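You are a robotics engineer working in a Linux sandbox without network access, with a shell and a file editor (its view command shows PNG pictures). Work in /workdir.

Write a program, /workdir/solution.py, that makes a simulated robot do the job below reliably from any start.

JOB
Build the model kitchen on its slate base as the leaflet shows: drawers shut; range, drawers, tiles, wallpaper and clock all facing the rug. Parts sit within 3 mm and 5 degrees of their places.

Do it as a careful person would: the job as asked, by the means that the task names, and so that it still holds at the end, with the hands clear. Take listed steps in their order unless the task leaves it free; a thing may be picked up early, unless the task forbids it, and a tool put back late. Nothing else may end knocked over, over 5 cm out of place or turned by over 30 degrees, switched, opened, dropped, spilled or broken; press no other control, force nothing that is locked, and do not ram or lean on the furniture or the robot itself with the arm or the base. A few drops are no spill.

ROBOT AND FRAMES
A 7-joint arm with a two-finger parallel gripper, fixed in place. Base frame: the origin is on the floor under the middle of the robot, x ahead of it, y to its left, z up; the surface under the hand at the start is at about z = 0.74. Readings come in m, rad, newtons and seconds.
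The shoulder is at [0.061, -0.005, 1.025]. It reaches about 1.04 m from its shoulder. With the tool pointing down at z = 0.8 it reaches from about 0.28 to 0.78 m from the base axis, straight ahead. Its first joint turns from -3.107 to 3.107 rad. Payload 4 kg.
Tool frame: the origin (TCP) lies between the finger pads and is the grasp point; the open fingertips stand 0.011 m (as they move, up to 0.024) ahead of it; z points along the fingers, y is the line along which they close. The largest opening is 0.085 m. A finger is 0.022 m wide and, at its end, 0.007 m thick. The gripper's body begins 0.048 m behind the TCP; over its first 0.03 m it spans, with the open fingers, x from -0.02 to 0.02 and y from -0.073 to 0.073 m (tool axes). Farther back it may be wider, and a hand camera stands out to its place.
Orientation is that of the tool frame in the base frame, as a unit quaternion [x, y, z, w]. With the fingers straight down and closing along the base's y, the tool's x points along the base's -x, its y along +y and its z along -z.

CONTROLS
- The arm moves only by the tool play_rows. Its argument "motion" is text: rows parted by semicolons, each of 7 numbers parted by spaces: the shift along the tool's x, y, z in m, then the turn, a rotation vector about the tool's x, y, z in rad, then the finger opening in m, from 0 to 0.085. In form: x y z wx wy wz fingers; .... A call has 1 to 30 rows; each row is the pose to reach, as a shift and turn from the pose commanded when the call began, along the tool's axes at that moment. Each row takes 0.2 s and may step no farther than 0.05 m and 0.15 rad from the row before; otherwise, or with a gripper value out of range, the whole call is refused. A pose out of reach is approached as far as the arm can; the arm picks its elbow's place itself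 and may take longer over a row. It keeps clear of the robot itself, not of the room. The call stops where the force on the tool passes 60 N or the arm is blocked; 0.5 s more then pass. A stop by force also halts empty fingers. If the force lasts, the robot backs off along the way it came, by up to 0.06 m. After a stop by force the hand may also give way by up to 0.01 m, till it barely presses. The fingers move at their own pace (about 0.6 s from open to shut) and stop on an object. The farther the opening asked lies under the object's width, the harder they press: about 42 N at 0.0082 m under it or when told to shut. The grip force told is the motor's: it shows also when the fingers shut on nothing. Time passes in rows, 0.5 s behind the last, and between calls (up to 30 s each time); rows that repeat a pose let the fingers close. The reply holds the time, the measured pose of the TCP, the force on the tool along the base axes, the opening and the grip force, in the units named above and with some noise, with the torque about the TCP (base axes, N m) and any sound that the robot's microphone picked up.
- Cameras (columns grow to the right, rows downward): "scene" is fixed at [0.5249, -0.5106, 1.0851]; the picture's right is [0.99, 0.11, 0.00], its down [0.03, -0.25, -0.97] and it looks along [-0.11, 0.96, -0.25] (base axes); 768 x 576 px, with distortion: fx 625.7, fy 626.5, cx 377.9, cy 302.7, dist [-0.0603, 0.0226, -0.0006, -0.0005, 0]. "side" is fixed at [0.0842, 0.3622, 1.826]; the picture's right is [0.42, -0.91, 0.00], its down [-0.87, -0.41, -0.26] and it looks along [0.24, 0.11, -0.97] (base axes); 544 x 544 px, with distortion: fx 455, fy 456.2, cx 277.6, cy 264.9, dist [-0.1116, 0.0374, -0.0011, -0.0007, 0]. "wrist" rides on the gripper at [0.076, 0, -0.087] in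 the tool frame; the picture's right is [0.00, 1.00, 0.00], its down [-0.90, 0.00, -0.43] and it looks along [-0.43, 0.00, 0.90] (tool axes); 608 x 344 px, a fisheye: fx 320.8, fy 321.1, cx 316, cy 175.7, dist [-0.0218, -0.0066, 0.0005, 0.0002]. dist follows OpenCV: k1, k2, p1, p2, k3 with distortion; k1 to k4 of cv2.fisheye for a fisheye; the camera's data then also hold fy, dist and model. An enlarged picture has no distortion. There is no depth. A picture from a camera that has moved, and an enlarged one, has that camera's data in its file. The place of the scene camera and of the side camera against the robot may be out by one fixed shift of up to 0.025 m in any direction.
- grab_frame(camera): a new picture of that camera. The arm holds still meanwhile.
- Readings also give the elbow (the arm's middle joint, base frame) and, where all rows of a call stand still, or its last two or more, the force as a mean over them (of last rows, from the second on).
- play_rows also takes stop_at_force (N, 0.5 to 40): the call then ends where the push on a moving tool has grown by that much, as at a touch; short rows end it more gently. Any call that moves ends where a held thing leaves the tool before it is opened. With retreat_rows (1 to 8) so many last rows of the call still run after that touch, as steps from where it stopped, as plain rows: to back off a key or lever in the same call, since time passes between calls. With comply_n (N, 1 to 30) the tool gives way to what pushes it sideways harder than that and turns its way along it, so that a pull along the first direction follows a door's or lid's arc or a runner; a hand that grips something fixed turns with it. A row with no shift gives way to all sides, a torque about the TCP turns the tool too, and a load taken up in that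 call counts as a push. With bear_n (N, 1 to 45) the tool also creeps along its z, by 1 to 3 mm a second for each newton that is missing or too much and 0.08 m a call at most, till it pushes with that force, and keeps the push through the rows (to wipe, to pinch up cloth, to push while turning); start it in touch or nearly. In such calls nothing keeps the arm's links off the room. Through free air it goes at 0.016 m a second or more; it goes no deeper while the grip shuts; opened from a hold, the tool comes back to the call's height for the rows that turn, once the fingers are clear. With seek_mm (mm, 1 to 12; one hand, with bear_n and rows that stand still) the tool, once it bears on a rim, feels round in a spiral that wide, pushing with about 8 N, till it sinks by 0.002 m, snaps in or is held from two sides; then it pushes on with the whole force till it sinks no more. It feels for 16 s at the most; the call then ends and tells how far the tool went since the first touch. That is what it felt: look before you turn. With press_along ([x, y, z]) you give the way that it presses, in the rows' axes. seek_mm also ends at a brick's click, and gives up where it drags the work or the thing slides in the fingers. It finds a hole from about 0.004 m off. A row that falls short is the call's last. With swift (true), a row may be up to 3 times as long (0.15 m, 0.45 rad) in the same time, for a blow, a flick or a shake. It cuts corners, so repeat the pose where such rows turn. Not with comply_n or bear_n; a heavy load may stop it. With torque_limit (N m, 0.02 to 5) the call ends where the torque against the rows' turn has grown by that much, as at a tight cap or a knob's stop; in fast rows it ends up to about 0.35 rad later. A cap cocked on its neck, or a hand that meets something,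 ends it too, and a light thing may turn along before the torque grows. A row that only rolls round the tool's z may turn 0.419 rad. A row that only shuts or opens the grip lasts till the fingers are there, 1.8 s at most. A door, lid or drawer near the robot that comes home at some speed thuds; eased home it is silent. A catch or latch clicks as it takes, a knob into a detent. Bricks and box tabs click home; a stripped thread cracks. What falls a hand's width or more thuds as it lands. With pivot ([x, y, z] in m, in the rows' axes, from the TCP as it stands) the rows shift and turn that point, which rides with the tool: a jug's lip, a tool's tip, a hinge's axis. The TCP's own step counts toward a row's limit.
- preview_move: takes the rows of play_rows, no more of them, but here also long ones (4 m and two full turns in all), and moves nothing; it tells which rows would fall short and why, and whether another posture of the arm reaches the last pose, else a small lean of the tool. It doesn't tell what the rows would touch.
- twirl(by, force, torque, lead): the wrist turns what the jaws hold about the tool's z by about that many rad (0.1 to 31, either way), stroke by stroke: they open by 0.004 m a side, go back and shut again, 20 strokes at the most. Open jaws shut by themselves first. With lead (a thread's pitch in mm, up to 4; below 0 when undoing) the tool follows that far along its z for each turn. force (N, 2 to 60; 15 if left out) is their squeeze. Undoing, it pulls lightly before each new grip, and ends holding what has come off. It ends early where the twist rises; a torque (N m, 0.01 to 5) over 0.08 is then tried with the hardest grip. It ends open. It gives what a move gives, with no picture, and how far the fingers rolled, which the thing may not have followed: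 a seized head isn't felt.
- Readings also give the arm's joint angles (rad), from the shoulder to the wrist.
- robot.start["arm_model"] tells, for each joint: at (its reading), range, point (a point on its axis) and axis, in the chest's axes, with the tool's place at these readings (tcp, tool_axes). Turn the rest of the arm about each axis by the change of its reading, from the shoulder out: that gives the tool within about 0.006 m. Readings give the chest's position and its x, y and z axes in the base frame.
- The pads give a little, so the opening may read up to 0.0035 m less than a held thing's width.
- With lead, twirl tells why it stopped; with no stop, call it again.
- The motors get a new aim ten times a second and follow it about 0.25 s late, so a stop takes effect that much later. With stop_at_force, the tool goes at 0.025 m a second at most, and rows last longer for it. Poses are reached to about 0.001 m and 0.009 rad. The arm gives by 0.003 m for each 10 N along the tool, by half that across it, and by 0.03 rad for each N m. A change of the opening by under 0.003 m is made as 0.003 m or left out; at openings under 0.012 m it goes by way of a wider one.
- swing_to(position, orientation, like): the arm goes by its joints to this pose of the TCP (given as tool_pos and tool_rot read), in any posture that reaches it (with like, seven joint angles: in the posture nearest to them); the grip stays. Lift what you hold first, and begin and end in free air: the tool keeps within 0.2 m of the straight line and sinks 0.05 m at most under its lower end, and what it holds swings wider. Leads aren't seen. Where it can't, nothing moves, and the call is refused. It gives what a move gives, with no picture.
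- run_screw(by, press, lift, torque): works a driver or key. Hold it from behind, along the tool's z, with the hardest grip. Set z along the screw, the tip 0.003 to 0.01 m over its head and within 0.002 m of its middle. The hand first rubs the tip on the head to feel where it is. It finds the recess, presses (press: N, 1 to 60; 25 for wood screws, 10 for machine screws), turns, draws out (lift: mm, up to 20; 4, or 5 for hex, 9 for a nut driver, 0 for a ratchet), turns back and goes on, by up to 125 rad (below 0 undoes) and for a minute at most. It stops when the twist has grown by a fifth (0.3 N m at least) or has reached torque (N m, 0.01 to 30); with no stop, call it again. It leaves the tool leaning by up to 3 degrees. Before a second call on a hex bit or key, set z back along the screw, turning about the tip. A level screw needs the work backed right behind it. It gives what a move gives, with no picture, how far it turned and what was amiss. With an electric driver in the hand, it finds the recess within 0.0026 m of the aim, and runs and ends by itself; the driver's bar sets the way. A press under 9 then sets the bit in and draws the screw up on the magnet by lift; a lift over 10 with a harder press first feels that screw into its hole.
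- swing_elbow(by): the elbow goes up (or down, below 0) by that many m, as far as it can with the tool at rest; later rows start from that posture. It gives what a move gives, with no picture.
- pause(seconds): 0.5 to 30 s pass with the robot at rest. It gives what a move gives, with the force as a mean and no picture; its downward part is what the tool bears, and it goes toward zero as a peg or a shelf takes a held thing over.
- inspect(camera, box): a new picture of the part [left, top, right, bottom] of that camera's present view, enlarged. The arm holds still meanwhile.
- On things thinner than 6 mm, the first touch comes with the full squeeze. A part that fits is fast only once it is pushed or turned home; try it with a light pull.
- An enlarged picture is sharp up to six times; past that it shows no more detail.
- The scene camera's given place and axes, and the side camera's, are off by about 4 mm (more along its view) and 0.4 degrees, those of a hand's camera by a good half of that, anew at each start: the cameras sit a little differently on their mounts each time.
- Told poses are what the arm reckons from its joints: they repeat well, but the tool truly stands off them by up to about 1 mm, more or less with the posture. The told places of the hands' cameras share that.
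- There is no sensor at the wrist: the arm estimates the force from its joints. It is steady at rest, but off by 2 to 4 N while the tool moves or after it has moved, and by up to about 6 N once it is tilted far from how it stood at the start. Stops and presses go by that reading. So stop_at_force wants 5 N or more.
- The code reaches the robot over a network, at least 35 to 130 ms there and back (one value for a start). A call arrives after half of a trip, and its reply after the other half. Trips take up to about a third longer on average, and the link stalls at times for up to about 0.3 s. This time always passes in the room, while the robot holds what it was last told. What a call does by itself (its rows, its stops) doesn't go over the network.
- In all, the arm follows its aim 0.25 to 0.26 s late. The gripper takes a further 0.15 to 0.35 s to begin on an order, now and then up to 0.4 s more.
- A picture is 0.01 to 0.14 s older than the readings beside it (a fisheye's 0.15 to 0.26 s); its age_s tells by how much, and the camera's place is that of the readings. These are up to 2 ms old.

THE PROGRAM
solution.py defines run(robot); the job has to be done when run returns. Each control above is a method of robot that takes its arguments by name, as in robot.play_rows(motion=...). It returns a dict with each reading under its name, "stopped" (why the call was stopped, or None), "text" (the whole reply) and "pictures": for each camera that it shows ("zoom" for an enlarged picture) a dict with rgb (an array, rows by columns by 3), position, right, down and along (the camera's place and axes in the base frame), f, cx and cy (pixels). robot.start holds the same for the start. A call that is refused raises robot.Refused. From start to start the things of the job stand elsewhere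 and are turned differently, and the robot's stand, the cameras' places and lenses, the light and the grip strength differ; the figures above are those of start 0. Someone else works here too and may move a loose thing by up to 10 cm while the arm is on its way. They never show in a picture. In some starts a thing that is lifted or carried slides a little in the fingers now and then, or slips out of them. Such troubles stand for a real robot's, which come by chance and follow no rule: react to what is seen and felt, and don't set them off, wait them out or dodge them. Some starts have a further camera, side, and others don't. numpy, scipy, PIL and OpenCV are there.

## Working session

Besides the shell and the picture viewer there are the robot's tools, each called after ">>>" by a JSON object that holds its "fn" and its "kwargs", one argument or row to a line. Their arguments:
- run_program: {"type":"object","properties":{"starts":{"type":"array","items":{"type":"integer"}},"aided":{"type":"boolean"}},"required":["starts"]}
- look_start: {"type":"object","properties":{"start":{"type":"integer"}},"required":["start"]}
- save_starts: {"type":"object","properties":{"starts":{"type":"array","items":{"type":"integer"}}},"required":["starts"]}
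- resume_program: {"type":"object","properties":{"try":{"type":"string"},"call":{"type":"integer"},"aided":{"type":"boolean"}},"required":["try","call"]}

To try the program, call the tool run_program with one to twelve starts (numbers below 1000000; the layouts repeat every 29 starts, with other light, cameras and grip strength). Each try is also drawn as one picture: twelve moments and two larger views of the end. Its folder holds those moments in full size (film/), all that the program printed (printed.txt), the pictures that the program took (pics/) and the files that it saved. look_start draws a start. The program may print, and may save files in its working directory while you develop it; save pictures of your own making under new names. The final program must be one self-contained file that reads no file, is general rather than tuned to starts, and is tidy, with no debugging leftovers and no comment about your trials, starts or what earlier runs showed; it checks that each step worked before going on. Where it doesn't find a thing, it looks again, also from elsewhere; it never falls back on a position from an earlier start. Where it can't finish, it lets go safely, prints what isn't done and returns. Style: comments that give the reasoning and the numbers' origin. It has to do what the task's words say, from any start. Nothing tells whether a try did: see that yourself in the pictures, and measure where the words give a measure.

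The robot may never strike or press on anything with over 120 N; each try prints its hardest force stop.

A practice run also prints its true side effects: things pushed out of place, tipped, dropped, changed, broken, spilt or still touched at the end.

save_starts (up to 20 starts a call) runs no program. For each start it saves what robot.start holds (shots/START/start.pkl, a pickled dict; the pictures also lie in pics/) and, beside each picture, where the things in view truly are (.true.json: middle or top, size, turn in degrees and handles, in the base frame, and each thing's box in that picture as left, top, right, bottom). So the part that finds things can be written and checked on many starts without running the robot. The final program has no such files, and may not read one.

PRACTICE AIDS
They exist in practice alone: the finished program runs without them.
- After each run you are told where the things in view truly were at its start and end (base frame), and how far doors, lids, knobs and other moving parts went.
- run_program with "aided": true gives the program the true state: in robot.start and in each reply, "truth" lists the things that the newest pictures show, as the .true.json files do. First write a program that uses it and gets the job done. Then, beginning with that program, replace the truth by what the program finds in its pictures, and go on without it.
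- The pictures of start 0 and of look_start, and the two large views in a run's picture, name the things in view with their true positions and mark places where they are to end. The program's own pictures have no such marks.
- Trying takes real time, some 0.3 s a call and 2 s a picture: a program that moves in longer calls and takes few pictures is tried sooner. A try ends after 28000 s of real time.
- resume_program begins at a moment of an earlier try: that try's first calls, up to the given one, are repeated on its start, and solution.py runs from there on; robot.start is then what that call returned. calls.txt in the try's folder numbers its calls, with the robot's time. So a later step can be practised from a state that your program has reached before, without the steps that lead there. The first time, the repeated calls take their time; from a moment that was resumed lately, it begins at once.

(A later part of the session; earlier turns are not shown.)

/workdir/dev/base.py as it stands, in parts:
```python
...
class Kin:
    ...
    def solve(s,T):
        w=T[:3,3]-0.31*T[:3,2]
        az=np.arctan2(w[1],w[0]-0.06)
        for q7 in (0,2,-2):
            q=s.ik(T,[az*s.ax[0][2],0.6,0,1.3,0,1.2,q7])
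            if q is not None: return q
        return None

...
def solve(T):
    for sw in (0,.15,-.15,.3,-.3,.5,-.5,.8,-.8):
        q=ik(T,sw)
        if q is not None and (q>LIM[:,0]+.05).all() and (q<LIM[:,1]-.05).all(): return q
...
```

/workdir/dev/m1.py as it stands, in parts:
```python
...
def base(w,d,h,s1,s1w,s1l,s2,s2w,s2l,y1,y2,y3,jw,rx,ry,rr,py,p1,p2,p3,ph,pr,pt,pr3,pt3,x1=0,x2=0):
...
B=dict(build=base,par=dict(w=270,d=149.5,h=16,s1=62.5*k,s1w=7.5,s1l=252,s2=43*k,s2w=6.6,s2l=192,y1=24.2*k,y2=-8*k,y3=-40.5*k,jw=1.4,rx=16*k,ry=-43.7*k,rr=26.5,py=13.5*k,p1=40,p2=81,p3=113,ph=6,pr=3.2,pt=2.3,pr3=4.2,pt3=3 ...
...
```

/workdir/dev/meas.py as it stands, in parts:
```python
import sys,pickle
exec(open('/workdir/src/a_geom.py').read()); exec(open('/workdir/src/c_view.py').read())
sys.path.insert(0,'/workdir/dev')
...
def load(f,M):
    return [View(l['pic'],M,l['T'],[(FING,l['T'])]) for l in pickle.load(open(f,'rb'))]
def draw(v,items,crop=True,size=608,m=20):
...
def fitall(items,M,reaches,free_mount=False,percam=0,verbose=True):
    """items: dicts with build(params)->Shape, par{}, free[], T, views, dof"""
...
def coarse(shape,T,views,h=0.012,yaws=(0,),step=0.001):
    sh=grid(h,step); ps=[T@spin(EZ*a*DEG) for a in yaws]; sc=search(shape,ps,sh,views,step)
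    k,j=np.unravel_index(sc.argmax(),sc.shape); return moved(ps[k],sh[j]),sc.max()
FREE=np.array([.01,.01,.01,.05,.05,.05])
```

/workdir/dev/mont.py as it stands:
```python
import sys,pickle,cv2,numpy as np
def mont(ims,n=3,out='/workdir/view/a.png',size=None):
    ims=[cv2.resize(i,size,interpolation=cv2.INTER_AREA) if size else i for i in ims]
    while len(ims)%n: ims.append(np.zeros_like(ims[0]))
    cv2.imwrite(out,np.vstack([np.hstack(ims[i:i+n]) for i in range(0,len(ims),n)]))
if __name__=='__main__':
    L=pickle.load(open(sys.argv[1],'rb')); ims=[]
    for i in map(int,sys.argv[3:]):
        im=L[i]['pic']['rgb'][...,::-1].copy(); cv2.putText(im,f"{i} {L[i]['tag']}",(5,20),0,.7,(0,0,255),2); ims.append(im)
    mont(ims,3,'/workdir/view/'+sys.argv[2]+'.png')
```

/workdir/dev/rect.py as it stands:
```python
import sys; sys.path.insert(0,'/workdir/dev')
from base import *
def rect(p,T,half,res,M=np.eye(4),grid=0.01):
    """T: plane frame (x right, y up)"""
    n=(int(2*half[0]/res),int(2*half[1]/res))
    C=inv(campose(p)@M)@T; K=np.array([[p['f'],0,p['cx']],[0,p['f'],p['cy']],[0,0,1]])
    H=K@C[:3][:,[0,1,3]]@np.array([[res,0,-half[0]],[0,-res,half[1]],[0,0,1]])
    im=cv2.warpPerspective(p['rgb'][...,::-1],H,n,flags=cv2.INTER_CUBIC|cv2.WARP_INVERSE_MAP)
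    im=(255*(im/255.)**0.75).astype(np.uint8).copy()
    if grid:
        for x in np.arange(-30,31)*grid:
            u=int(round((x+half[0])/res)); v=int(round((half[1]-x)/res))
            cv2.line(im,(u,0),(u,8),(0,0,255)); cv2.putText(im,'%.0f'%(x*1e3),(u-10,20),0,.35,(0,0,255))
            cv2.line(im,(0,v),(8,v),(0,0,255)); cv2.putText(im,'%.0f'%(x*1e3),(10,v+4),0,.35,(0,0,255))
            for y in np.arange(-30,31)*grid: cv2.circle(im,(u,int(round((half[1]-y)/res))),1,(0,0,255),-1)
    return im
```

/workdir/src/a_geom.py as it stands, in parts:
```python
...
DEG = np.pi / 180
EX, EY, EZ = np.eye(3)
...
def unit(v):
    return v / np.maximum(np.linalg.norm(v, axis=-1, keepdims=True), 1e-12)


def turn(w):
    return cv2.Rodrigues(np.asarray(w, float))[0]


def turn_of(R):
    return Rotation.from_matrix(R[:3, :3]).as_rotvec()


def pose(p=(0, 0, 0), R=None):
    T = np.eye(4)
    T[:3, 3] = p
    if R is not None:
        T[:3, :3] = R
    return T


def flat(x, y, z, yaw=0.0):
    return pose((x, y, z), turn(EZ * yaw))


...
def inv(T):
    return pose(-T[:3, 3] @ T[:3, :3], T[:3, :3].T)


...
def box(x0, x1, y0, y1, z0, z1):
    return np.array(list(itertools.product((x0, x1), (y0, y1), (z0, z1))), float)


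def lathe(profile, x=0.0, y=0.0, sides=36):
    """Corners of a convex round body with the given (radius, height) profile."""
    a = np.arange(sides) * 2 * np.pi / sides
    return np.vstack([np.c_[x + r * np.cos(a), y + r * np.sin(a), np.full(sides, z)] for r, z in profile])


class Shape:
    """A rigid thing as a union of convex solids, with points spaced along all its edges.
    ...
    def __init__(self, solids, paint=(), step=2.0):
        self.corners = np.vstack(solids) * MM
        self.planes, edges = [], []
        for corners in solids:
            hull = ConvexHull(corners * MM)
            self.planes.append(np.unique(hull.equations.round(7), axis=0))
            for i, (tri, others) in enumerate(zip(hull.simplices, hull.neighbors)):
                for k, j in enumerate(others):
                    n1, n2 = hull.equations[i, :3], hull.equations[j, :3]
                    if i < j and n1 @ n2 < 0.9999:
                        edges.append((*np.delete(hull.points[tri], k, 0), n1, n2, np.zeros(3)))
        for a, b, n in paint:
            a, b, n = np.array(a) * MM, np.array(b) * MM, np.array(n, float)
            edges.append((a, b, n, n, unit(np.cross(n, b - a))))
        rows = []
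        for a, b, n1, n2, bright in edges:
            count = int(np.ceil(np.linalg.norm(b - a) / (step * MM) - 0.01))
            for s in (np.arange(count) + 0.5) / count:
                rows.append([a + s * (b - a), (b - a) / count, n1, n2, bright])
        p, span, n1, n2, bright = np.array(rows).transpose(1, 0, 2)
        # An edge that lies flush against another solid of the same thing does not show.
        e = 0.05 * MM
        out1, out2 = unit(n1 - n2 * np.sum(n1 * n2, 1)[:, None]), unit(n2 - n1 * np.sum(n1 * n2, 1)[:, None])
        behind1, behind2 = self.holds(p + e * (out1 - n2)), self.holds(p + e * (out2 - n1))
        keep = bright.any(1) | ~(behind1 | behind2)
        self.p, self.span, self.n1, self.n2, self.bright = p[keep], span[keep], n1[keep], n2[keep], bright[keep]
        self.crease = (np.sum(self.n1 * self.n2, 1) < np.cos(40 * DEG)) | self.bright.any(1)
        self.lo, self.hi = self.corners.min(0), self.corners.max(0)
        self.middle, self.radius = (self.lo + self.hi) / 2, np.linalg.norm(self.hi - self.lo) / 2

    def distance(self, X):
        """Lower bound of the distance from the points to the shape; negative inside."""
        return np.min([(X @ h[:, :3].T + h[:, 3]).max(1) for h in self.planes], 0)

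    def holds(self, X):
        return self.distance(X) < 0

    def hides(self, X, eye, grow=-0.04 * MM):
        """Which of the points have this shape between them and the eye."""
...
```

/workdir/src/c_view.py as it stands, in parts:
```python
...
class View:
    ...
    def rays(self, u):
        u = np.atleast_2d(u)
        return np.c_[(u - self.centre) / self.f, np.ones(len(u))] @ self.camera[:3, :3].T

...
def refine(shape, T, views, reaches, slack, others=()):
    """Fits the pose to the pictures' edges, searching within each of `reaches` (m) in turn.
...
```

```bash
cd /workdir; cut -c1-150 runs/007_start0/log.txt | tail -8; cat > dev/m2.py <<'E'
exec(open('/workdir/dev/m1.py').read().split("if __name__")[0])
from scipy.optimize import least_squares
B['par'].update({'d': 149.08, 's1': 63.62, 's1w': 7.56, 's1l': 251.64, 's2': 43.6, 's2w': 6.51, 's2l': 191.63, 'y1': 24.64, 'y2': -8.42, 'y3': -41.47, 'jw': 1.48, 'rx': 15.99, 'ry': -44.78, 'rr': 26.53, 'x1': 18.7, 'x2': 42.85,'p1':40.5,'ph':8,'h':20})
S=base(**B['par'])
MS={}
for run in ('007_start0','007_start29'):
    M=np.eye(4); V=load(f'runs/{run}/log.pkl',M); Ts={}
    for i in range(17):
        T,sc=coarse(S,flat(.395,.44,.758,-45.05*DEG),[V[i]],0.015,(-1,0,1),0.0015)
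        T,sh=refine(S,T,[V[i]],np.array([5,4,3,2,1.5,1,1,1])*MM,FREE)
        if sh>.7: Ts[i]=T
        else: print(i,round(sc,2),round(sh,2),T[:3,3]/MM,turn_of(T)/DEG)
    def res(x):
        Mm=pose(x[:3],turn(x[3:6])); Bp=flat(*x[6:10]); out=[]
        for i,T in Ts.items():
            A=inv(V[i].told)@T; A[:3,3]*=x[10]; W=V[i].told@Mm@A
            out+=[(W[:3,3]-Bp[:3,3])/MM,turn_of(inv(Bp)@W)*200]
        return np.concatenate(out)
    r=least_squares(res,[0,0,0,0,0,0,.393,.4437,.755,-.785,1],loss='soft_l1',f_scale=.5)
    print(r.x[:3]/MM,r.x[3:6]/DEG,r.x[6:9]/MM,r.x[9]/DEG,r.x[10]); print(np.c_[list(Ts),r.fun.reshape(-1,6)])
    MS[run]=(pose(r.x[:3],turn(r.x[3:6])),flat(*r.x[6:10]))
pickle.dump(MS,open('dev/MS.pkl','wb'))
E
python3 dev/m2.py; python3 dev/mont.py runs/007_start0/log.pkl a 17 19 21 22 25 27
```

```text
-40 0 0 0.35 37.5 None [ 0.      0.0002 -0.    ] [ 0.005 -0.004 -0.004] [1.087, 0.625, 0.426, 1.141, -0.251, 1.421, -1.393]
53 10 0 0.4 42.0 None [-0.0001 -0.0004 -0.0003] [-0.005 -0.004  0.003] [0.97, 0.433, 0.084, 1.279, -0.037, 1.258, 0.033]
100 0 0 0.27 45.2 None [-0.0001  0.0013  0.0003] [-0.     0.003 -0.002] [0.876, 0.675, -0.084, 1.264, 0.054, 1.203, 0.785]
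143 0 0 0.27 48.6 None [ 0.0001 -0.0002 -0.0005] [-0.006  0.002  0.005] [0.771, 0.686, -0.278, 1.276, 0.187, 1.201, 1.433]
143 25 0 0.27 51.8 None [-0.0007  0.0005  0.0003] [ 0.006 -0.002 -0.003] [0.36, 0.846, -0.457, 1.159, -0.086, 1.302, 1.834]
200 0 0 0.27 55.3 None [ 0.0007  0.0002 -0.0001] [ 0.001  0.004 -0.001] [0.651, 0.726, -0.517, 1.267, 0.353, 1.241, 2.32]
143 0 0 0.22 58.9 None [-0.0004 -0.      0.0001] [-0.002  0.001 -0.003] [0.749, 0.737, -0.271, 1.342, 0.206, 1.087, 1.452]
53 0 0 0.2 63.4 None [ 0.0003 -0.      0.0003] [-0.001  0.002  0.002] [0.997, 0.702, 0.138, 1.45, -0.105, 0.995, 0.087]
[ 4.06  1.92 -5.88] [-0.06  0.16 -0.01] [395.65 439.08 761.7 ] -45.07756559017715 0.9982678855677176
[[ 0.   -0.11  0.16 -0.25 -0.73 -0.24  0.03]
 [ 1.    0.   -0.26 -0.05 -0.3   0.02  0.06]
 [ 2.    0.06  0.23  0.3   0.21  0.18 -0.13]
 [ 3.   -0.01 -0.03  0.19 -0.15 -0.02 -0.  ]
 [ 4.    0.08 -0.05 -0.05 -0.06  0.08  0.07]
 [ 5.    0.02 -0.22 -0.05 -0.13  0.02 -0.04]
 [ 6.   -0.08  0.15  0.04 -0.05  0.11 -0.08]
 [ 7.    0.08 -0.01 -0.24 -0.22  0.01 -0.01]
 [ 8.    0.08 -0.06  0.14 -0.44  0.15  0.01]
 [ 9.   -0.17  0.01  0.02 -0.18  0.05 -0.01]
 [10.   -0.07  0.16  0.09  0.08 -0.06 -0.04]
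 [11.    0.08  0.04 -0.03 -0.12  0.1   0.03]
 [12.   -0.04  0.05 -0.15 -0.25  0.26 -0.03]
 [13.   -0.19 -0.02  0.01  0.02  0.01  0.08]
 [14.    0.15 -0.05  0.06 -0.45  0.17  0.1 ]
 [15.   -0.06  0.06 -0.07 -0.23  0.19 -0.  ]
 [16.    0.17 -0.19  0.06 -0.16 -0.02 -0.04]]
[ 0.98 -0.78 -4.64] [0.2  0.04 0.13] [396.21 438.14 761.17] -45.10992467875405 0.9988143447618216
[[ 0.   -0.27 -0.06 -0.29 -0.76 -0.29  0.05]
 [ 1.    0.03  0.02  0.17 -0.28  0.11 -0.02]
 [ 2.    0.07  0.03  0.15  0.25  0.29 -0.05]
 [ 3.   -0.1  -0.03  0.28 -0.19  0.04 -0.04]
 [ 4.    0.09  0.07  0.08 -0.13  0.26  0.08]
 [ 5.   -0.19 -0.01  0.06 -0.02 -0.01 -0.08]
 [ 6.    0.07 -0.04 -0.19  0.04  0.05 -0.02]
 [ 7.   -0.17  0.04  0.17 -0.19  0.21  0.03]
 [ 8.    0.04 -0.06  0.13 -0.24  0.12  0.09]
 [ 9.    0.26  0.03 -0.01 -0.08 -0.01 -0.07]
 [10.    0.19 -0.07 -0.1  -0.4  -0.11  0.05]
 [11.    0.06 -0.08  0.06 -0.15  0.07 -0.  ]
 [12.    0.01  0.13 -0.09 -0.02  0.37 -0.03]
 [13.    0.02 -0.06 -0.18  0.04 -0.01 -0.01]
 [14.    0.    0.08  0.02 -0.32  0.39 -0.01]
 [15.   -0.09  0.05 -0.13 -0.12  0.32 -0.01]
 [16.   -0.02 -0.05 -0.12  0.13  0.04  0.04]]Traceback (most recent call last):
  File "/workdir/dev/mont.py", line 10, in <module>
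    mont(ims,3,'/workdir/view/'+sys.argv[2]+'.png')
    ~~~~^^^^^^^^^^^^^^^^^^^^^^^^^^^^^^^^^^^^^^^^^^^
  File "/workdir/dev/mont.py", line 5, in mont
    cv2.imwrite(out,np.vstack([np.hstack(ims[i:i+n]) for i in range(0,len(ims),n)]))
                    ~~~~~~~~~^^^^^^^^^^^^^^^^^^^^^^^^^^^^^^^^^^^^^^^^^^^^^^^^^^^^^^
    return _nx.concatenate(arrs, 0, dtype=dtype, casting=casting)
           ~~~~~~~~~~~~~~~^^^^^^^^^^^^^^^^^^^^^^^^^^^^^^^^^^^^^^^
ValueError: all the input array dimensions except for the concatenation axis must match exactly, but along dimension 1, the array at index 0 has size 1824 and the array at index 1 has size 2304
```

View /workdir/view/a.png

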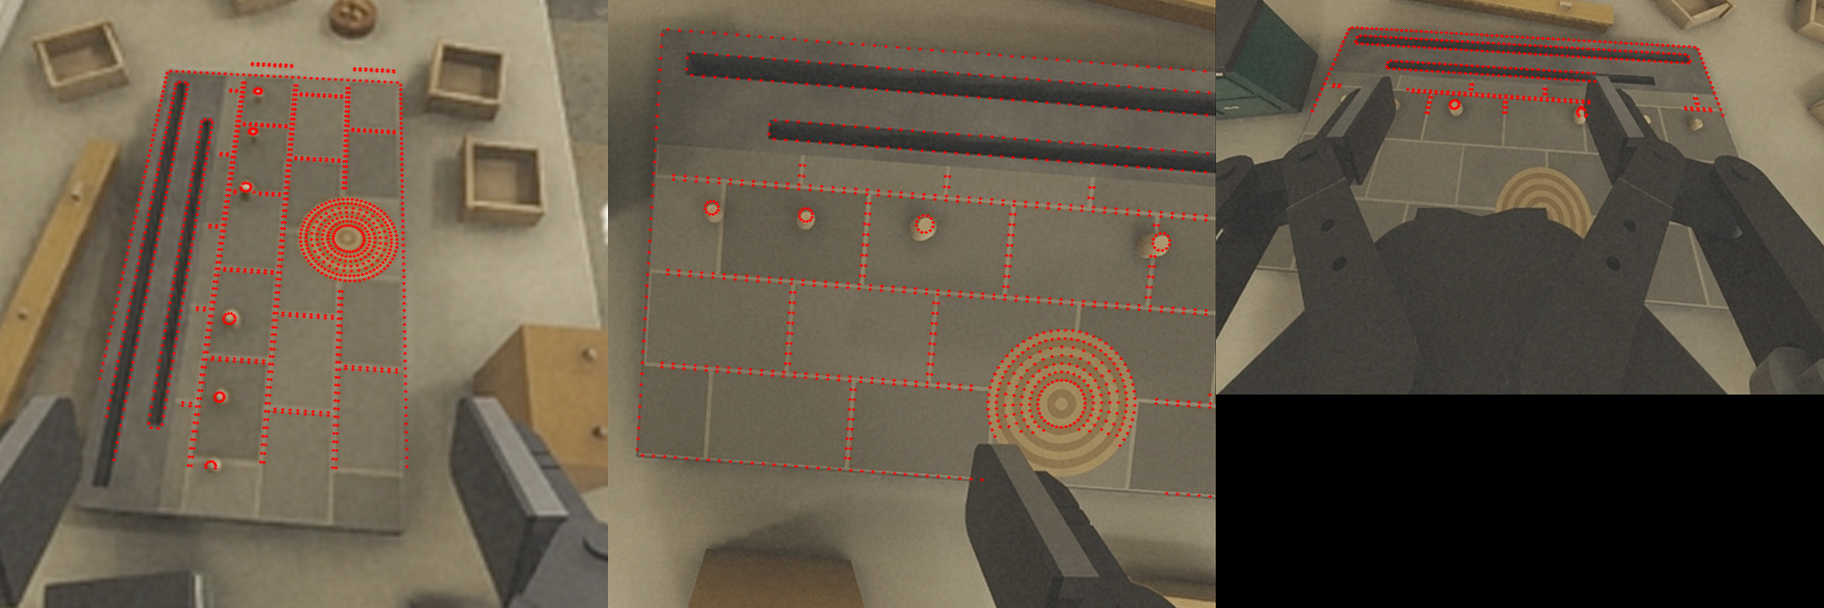

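```bash
cd /workdir; python3 - <<'E'
s=open('src/a_geom.py').read()
s=s.replace("for corners in solids:\n            hull","for number, corners in enumerate(solids):\n            hull")
s=s.replace("n1, n2, np.zeros(3)))","n1, n2, np.zeros(3), number))").replace("unit(np.cross(n, b - a))))","unit(np.cross(n, b - a)), -1))")
s=s.replace("        rows = []\n        for a, b, n1, n2, bright in edges:","        rows, owner = [], []\n        for a, b, n1, n2, bright, number in edges:")
s=s.replace("n1, n2, bright])\n","n1, n2, bright])\n                owner.append(number)\n")
s=s.replace("""        behind1, behind2 = self.holds(p + e * (out1 - n2)), self.holds(p + e * (out2 - n1))
        keep = bright.any(1) | ~(behind1 | behind2)
""","""        keep = np.ones(len(p), bool)
        for number, h in enumerate(self.planes):
            for probe in (p + e * (out1 - n2), p + e * (out2 - n1)):
                keep &= ((probe @ h[:, :3].T + h[:, 3]).max(1) > 0) | np.isin(owner, (number, -1))
""").replace("""    def holds(self, X):
        return self.distance(X) < 0

""","")
open('src/a_geom.py','w').write(s)
E
python3 dev/mont.py runs/007_start0/log.pkl a 17 19 21; cat > dev/g1.py <<'E'
import sys; sys.path.insert(0,'/workdir/dev')
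from rect import *
from mont import mont
L=pickle.load(open('runs/007_start0/log.pkl','rb')); ims=[]
for i in (25,22,23,24):
    l=L[i]; T=l['T']; R=T[:3,:3]
    P=pose(np.array([R[:,0],-R[:,2],R[:,1]]).T if i==25 else np.array([R[:,1],-R[:,2],-R[:,0]]).T,T[:3,3])
    P=P@pose(None,[0,0.1,0]); im=rect(l['pic'],P,(0.125 if i==25 else 0.085,0.14),0.00035,grid=0.02); ims.append(im)
    print(np.linalg.norm(l['pic']['position']-T[:3,3]),inv(T)@np.r_[l['pic']['position'],1])
cv2.imwrite('view/b.png',np.hstack(ims))
E
python3 dev/g1.py
```

```text
0.6746260149149306 [ 0.00314149  0.66078861 -0.1359      1.        ]
0.6739727739308169 [-0.66053128 -0.00221727 -0.13391345  1.        ]
0.6749392491180225 [-0.66153828 -0.00205658 -0.13381279  1.        ]
0.6749139945207834 [-0.66145352 -0.00111206 -0.13411526  1.        ]
```

View /workdir/view/a.png

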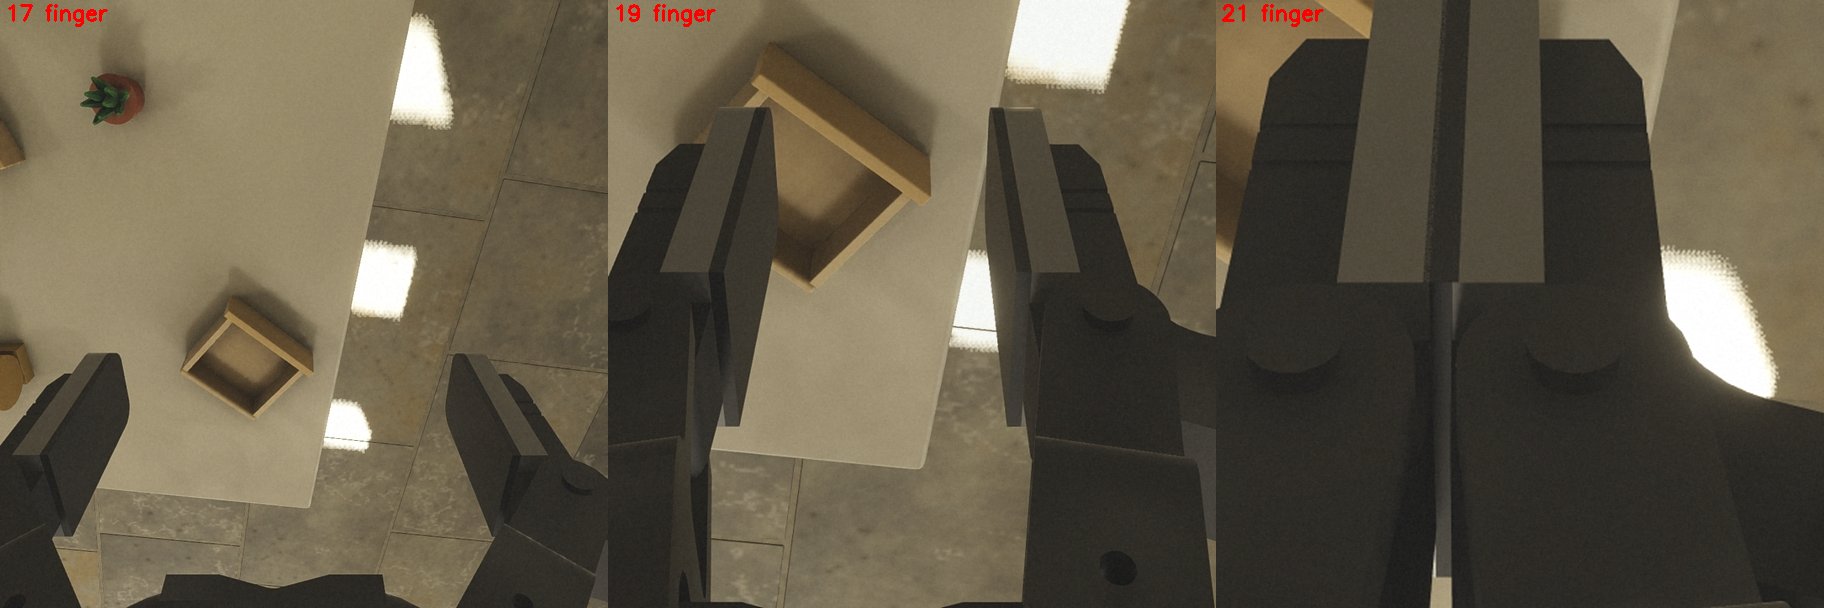

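View /workdir/view/b.png

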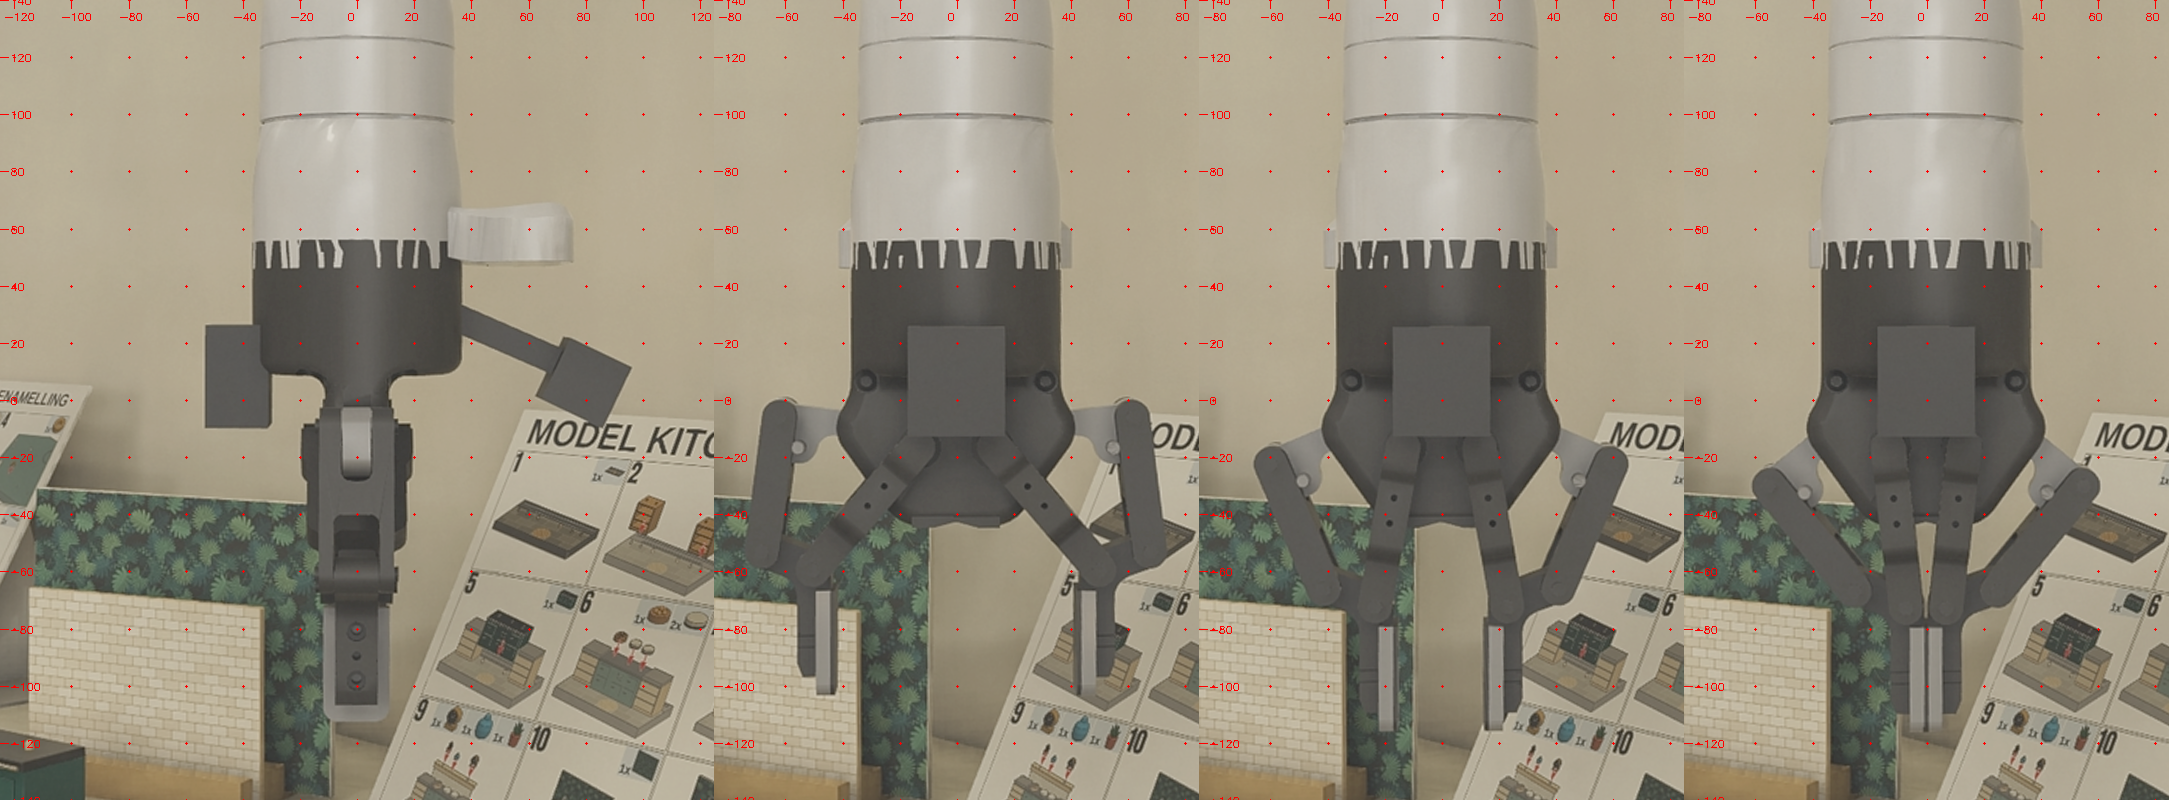

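```bash
cd /workdir
cat > dev/m3.py <<'E'
exec(open('/workdir/dev/m1.py').read().split("if __name__")[0])
MS=pickle.load(open('dev/MS.pkl','rb')); M[:]=MS['007_start0'][0]
def carcass(w,d,h,t,b,o,s,px,py,ph,pr,pt):
    sol=[box(-w/2,-w/2+t,-d/2,d/2,0,h),box(w/2-t,w/2,-d/2,d/2,0,h),box(-w/2+t,w/2-t,d/2-3,d/2,0,h),box(-w/2+t,w/2-t,-d/2,d/2-3,0,b),box(-w/2+t,w/2-t,-d/2,d/2-3,b+3*o+2*s,h)]
    sol+=[box(-w/2+t,w/2-t,-d/2,d/2-3,b+k*o+(k-1)*s,b+k*(o+s)) for k in (1,2)]
    sol+=[lathe([(pr,h),(pr,h+ph-2.5),(pt,h+ph)],sx*px,py,12) for sx in (1,-1)]
    return Shape(sol)
def drawer(fw,ft,fh,w,y0,y1,h,t,bt,fl):
    return Shape([box(-fw/2,fw/2,y0,y0+ft,0,fh),box(-w/2,-w/2+t,y0+ft,y1,0,h),box(w/2-t,w/2,y0+ft,y1,0,h),box(-w/2+t,w/2-t,y1-bt,y1,0,h),box(-w/2+t,w/2-t,y0+ft,y1-bt,0,fl)])
def worktop(w,d,h): return Shape([box(-w/2,w/2,-d/2,d/2,0,h)])
def rng(w,y0,y1,h,p1,p2,p3,py,ph,pr,pt): return Shape([box(-w/2,w/2,y0,y1,0,h)]+[lathe([(pr,h),(pr,h+ph-2.5),(pt,h+ph)],x,py,12) for x in (p1,p2,p3)])
def lid(r,h1,h,r2): return Shape([lathe([(r2,0),(r2,4)]),lathe([(r,4),(r,h1),(r*.8,h1+(h-h1)*.45),(r*.45,h1+(h-h1)*.85),(1,h)])])
def scone(r,h): return Shape([lathe([(r,0),(r,h)])])
def clock(r,t,zc,fw,fd,fh,fr):
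    c=lathe([(r,-t/2),(r,t/2)])[:,[0,2,1]]+[0,0,zc]
    a=np.arange(25)*np.pi/12; q=np.c_[fr*np.cos(a),0*a-t/2-.1,zc-fr*np.sin(a)]
    return Shape([c,box(-fw/2,fw/2,-fd/2,fd/2,0,fh)],[(q[i],q[i+1],-EY) for i in range(24)])
def plant(r0,r1,h): return Shape([lathe([(r0,0),(r1,h)])])
def vase(r0,r1,h1,r2,h2,rn,h3,h): return Shape([lathe([(r0,0),(r1,h1),(r2,h2),(rn,h3)]),lathe([(rn,h3),(rn,h)])])
def mantel(l,d,h,p1,p2,p3,py,ph,pr,pt,bw,bd): return Shape([box(-l/2,l/2,-d/2,d/2,0,h),box(p3-bw/2,p3+bw/2,py-bd/2,py+bd/2,h,h+ph)]+[lathe([(pr,h),(pr,h+ph-2),(pt,h+ph)],x,py,12) for x in (p1,p2)])
def item(build,par,free,x,y,yaw,views,dof=[0,1,2,5],z=.7405):
    it=dict(build=build,par=par,free=[],T=flat(x,y,z,yaw*DEG),views=[V[i] for i in views],dof=[d for d in dof if d!=2])
    it['T'],_=coarse(build(**par),it['T'],it['views'],0.01,(-6,-3,0,3,6))
    fitall([it],M,[2,1.5,1],verbose=False); it['free']=free.split(); it['dof']=dof
    fitall([it],M,[2,1.5,1.5,1,1,.7,.7,.5],percam=2); return it
I=[]
cp=dict(w=58,d=47,h=67,t=3.5,b=8,o=17,s=2.5,px=16,py=-2,ph=6,pr=3,pt=2.2)
if __name__=='__main__':
    I.append(item(carcass,dict(cp),'w d h t b o s px py ph pr pt',.111,.703,-15,[8,14,16]))
    I.append(item(carcass,dict(cp),'w d px py pt',.241,.397,-46,[6,7],[0,1,5]))
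    I.append(item(drawer,dict(fw=55,ft=4,fh=18,w=49,y0=-23.5,y1=23.5,h=16,t=3,bt=3,fl=2),'fw ft fh w y1 h t bt fl',.42,.243,126,[9,10,11,12]))
    I.append(item(worktop,dict(w=58,d=51,h=8),'w d h',.138,.57,-47,[13,14,15,16]))
    I.append(item(rng,dict(w=133,y0=-22,y1=25.5,h=71,p1=-42,p2=6,p3=45,py=0,ph=6,pr=3,pt=2.2),'w y0 h p1 p2 p3 py ph pr pt',.253,.615,-35,[15,16,26,27,28]))
    I.append(item(scone,dict(r=17,h=10),'r h',.518,.253,0,[18,21,10,5],[0,1,2]))
    mont([draw(it['views'][k],[(it['shape'],it['T'])]) for it,k in zip(I,(0,0,1,1,1,1))])
E
python3 dev/m3.py
```

```text
rms 0.06520337506350558 inl 0.865947291149935 mount [ 4.06  1.92 -5.88] [-0.06  0.16 -0.01]
carcass [110.69 702.95 740.4 ] -14.67 {'w': 57.71, 'd': 46.6, 'h': 68.64, 't': 3.5, 'b': 9.13, 'o': 16.98, 's': 2.5, 'px': 15.95, 'py': -2.61, 'ph': 4.26, 'pr': 2.1, 'pt': 1.98}
rms 0.047385144828814584 inl 0.8659010987661806 mount [ 4.06  1.92 -5.88] [-0.06  0.16 -0.01]
carcass [240.44 397.99 740.5 ] -45.78 {'w': 58.14, 'd': 47.1, 'px': 15.87, 'py': -2.63, 'pt': 2.18}
rms 0.05452018264378722 inl 0.8684970547028602 mount [ 4.06  1.92 -5.88] [-0.06  0.16 -0.01]
drawer [419.36 243.42 739.98] 126.24 {'fw': 54.5, 'ft': 3.98, 'fh': 17.04, 'w': 49.17, 'y1': 23.21, 'h': 15.69, 't': 3.0, 'bt': 2.53, 'fl': 2.0}
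rms 0.043022858100338554 inl 0.8574530666390427 mount [ 4.06  1.92 -5.88] [-0.06  0.16 -0.01]
worktop [137.2  570.25 740.16] -47.13 {'w': 57.74, 'd': 50.77, 'h': 7.49}
rms 0.07699506246325163 inl 0.6836209934340801 mount [ 4.06  1.92 -5.88] [-0.06  0.16 -0.01]
rng [252.38 615.31 740.7 ] -35.55 {'w': 132.3, 'y0': -23.79, 'h': 70.61, 'p1': -41.98, 'p2': 6.16, 'p3': 45.24, 'py': 0.16, 'ph': 5.75, 'pr': 2.66, 'pt': 2.0}
rms 0.04337079560729562 inl 0.9231379279586049 mount [ 4.06  1.92 -5.88] [-0.06  0.16 -0.01]
scone [516.86 254.05 739.86] -3.0 {'r': 16.98, 'h': 9.43}
```

View /workdir/view/a.png

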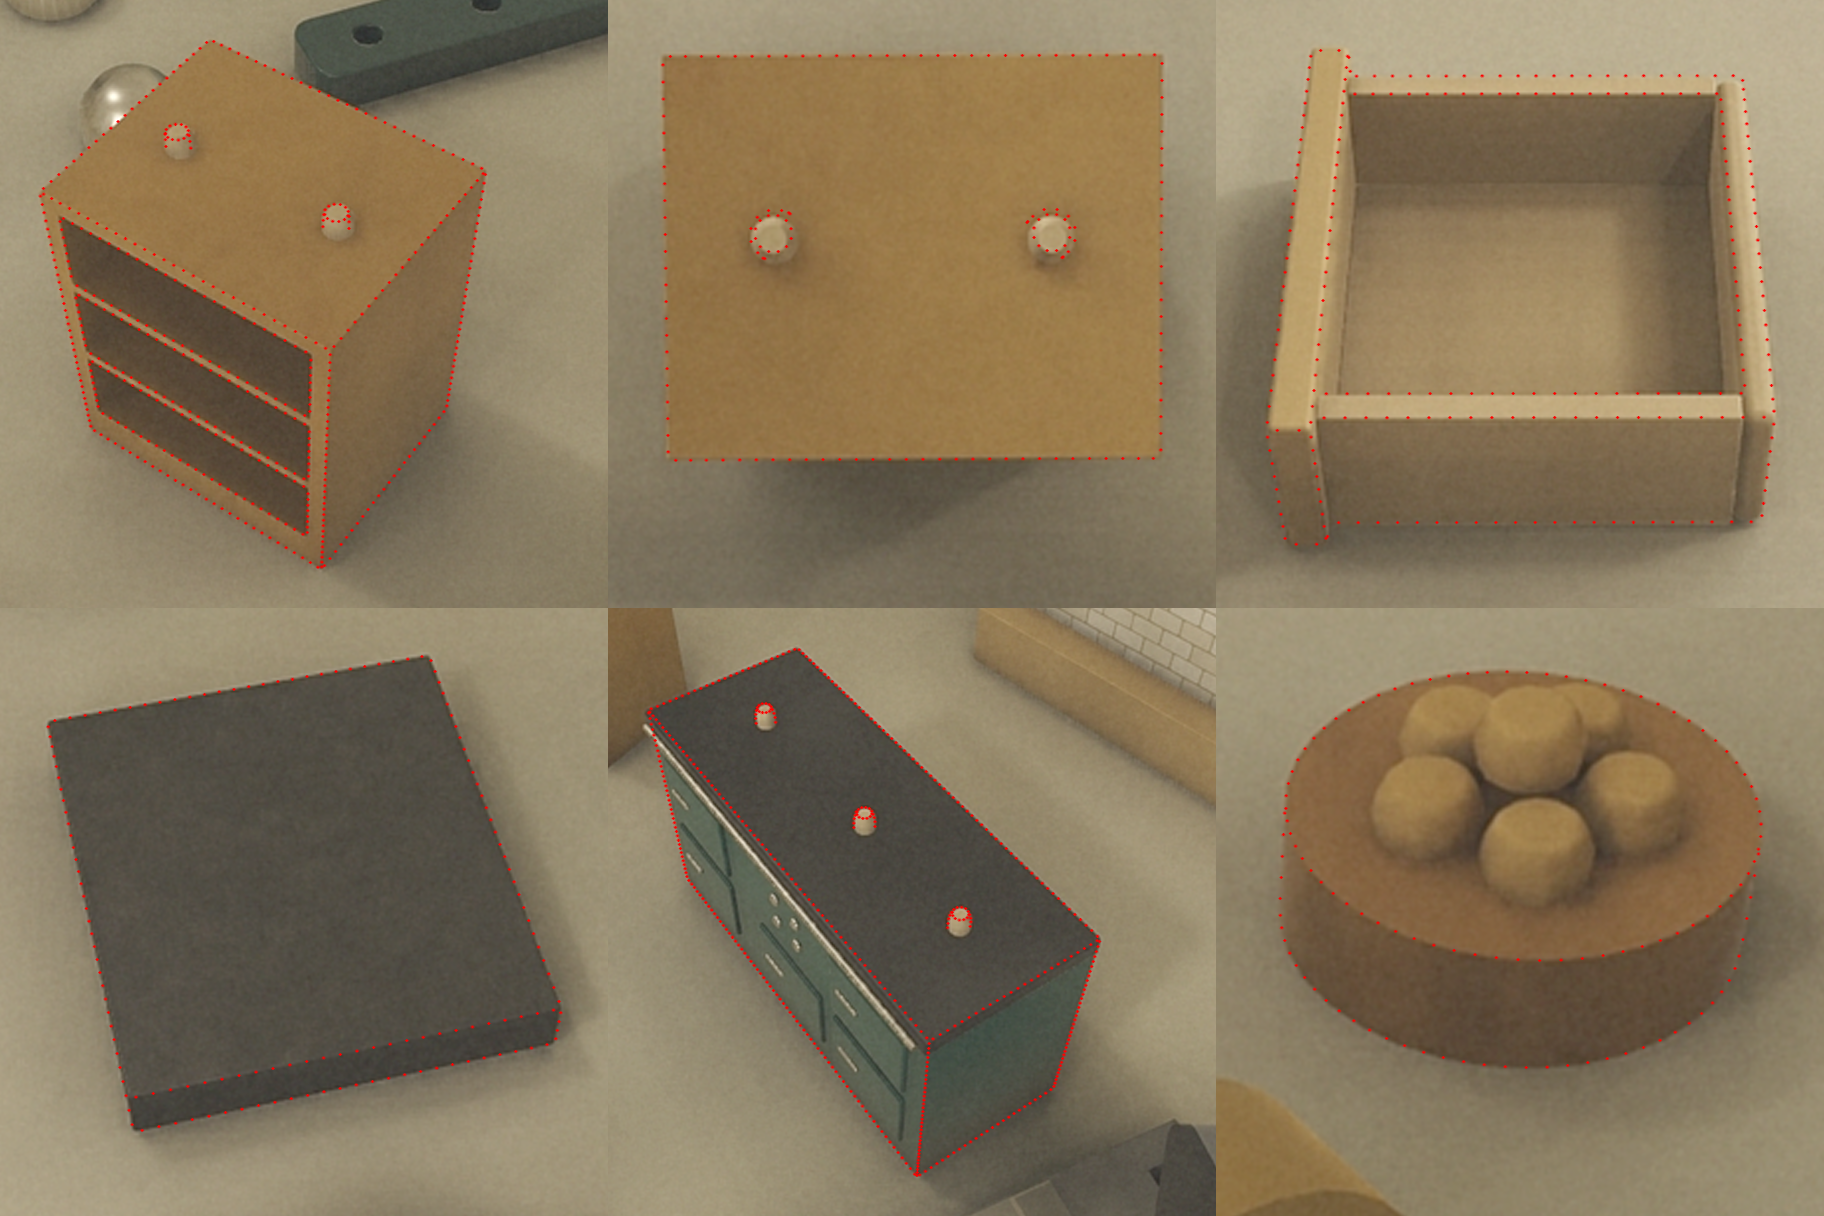

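```bash
cd /workdir; cat > dev/m4.py <<'E'
exec(open('/workdir/dev/m3.py').read().split("if __name__")[0])
def hit(i,u,z):
    d=V[i].rays(np.array(u,float)); return (V[i].eye+d*((z-V[i].eye[2])/d[:,2])[:,None])
def tri(*obs):
    A=np.zeros((3,3));b=np.zeros(3)
    for i,u in obs:
        d=unit(V[i].rays(np.array(u,float))[0]); P=np.eye(3)-np.outer(d,d); A+=P;b+=P@V[i].eye
    return np.linalg.solve(A,b)
if __name__=='__main__':
    print(hit(19,[312,250],.765),hit(22,[296,218],.755),hit(25,[393,280],.748),hit(26,[[220,287],[388,321],[303,312]],.752))
    I.append(item(lid,dict(r=15.5,h1=7.5,h=11,r2=15),'r h1 h r2',.074,.616,0,[17,14,8],[0,1]))
    x,y,_=hit(19,[312,250],.765)[0]
    I.append(item(clock,dict(r=14,t=11,zc=21,fw=22,fd=13,fh=8,fr=12.5),'r t zc fw fd fh fr',x,y,-123,[19,20,21,10],[0,1,5]))
    x,y,_=hit(22,[296,218],.755)[0]
    I.append(item(plant,dict(r0=7.5,r1=9,h=15),'r0 r1 h',x,y,0,[22,23],[0,1]))
    x,y,_=hit(25,[393,280],.748)[0]
    I.append(item(vase,dict(r0=6.5,r1=8.3,h1=7,r2=7,h2=13,rn=3.3,h3=18,h=21),'r0 r1 h1 r2 h2 h3 rn h',x,y,0,[24,25],[0,1]))
    x,y,_=hit(26,[303,312],.752)[0]
    I.append(item(mantel,dict(l=208,d=19,h=12,p1=-65,p2=-22,p3=58,py=0,ph=5,pr=2.5,pt=2,bw=10,bd=5),'l d h p1 p2 p3 py ph bw bd',x,y,-53,[3,4,5,26,27,28],[0,1,5]))
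    mont([draw(I[j]['views'][k],[(I[j]['shape'],I[j]['T'])]) for j,k in ((0,1),(1,1),(2,1),(3,1),(4,1),(4,2))])
E
python3 dev/m4.py
```

```text
Traceback (most recent call last):
  File "/workdir/dev/m4.py", line 1, in <module>
    exec(open('/workdir/dev/m3.py').read().split("if __name__")[0])
    ~~~~^^^^^^^^^^^^^^^^^^^^^^^^^^^^^^^^^^^^^^^^^^^^^^^^^^^^^^^^^^^
  File "<string>", line 1
    exec(open('/workdir/dev/m1.py').read().split("
                                                 ^
SyntaxError: unterminated string literal (detected at line 1)
```

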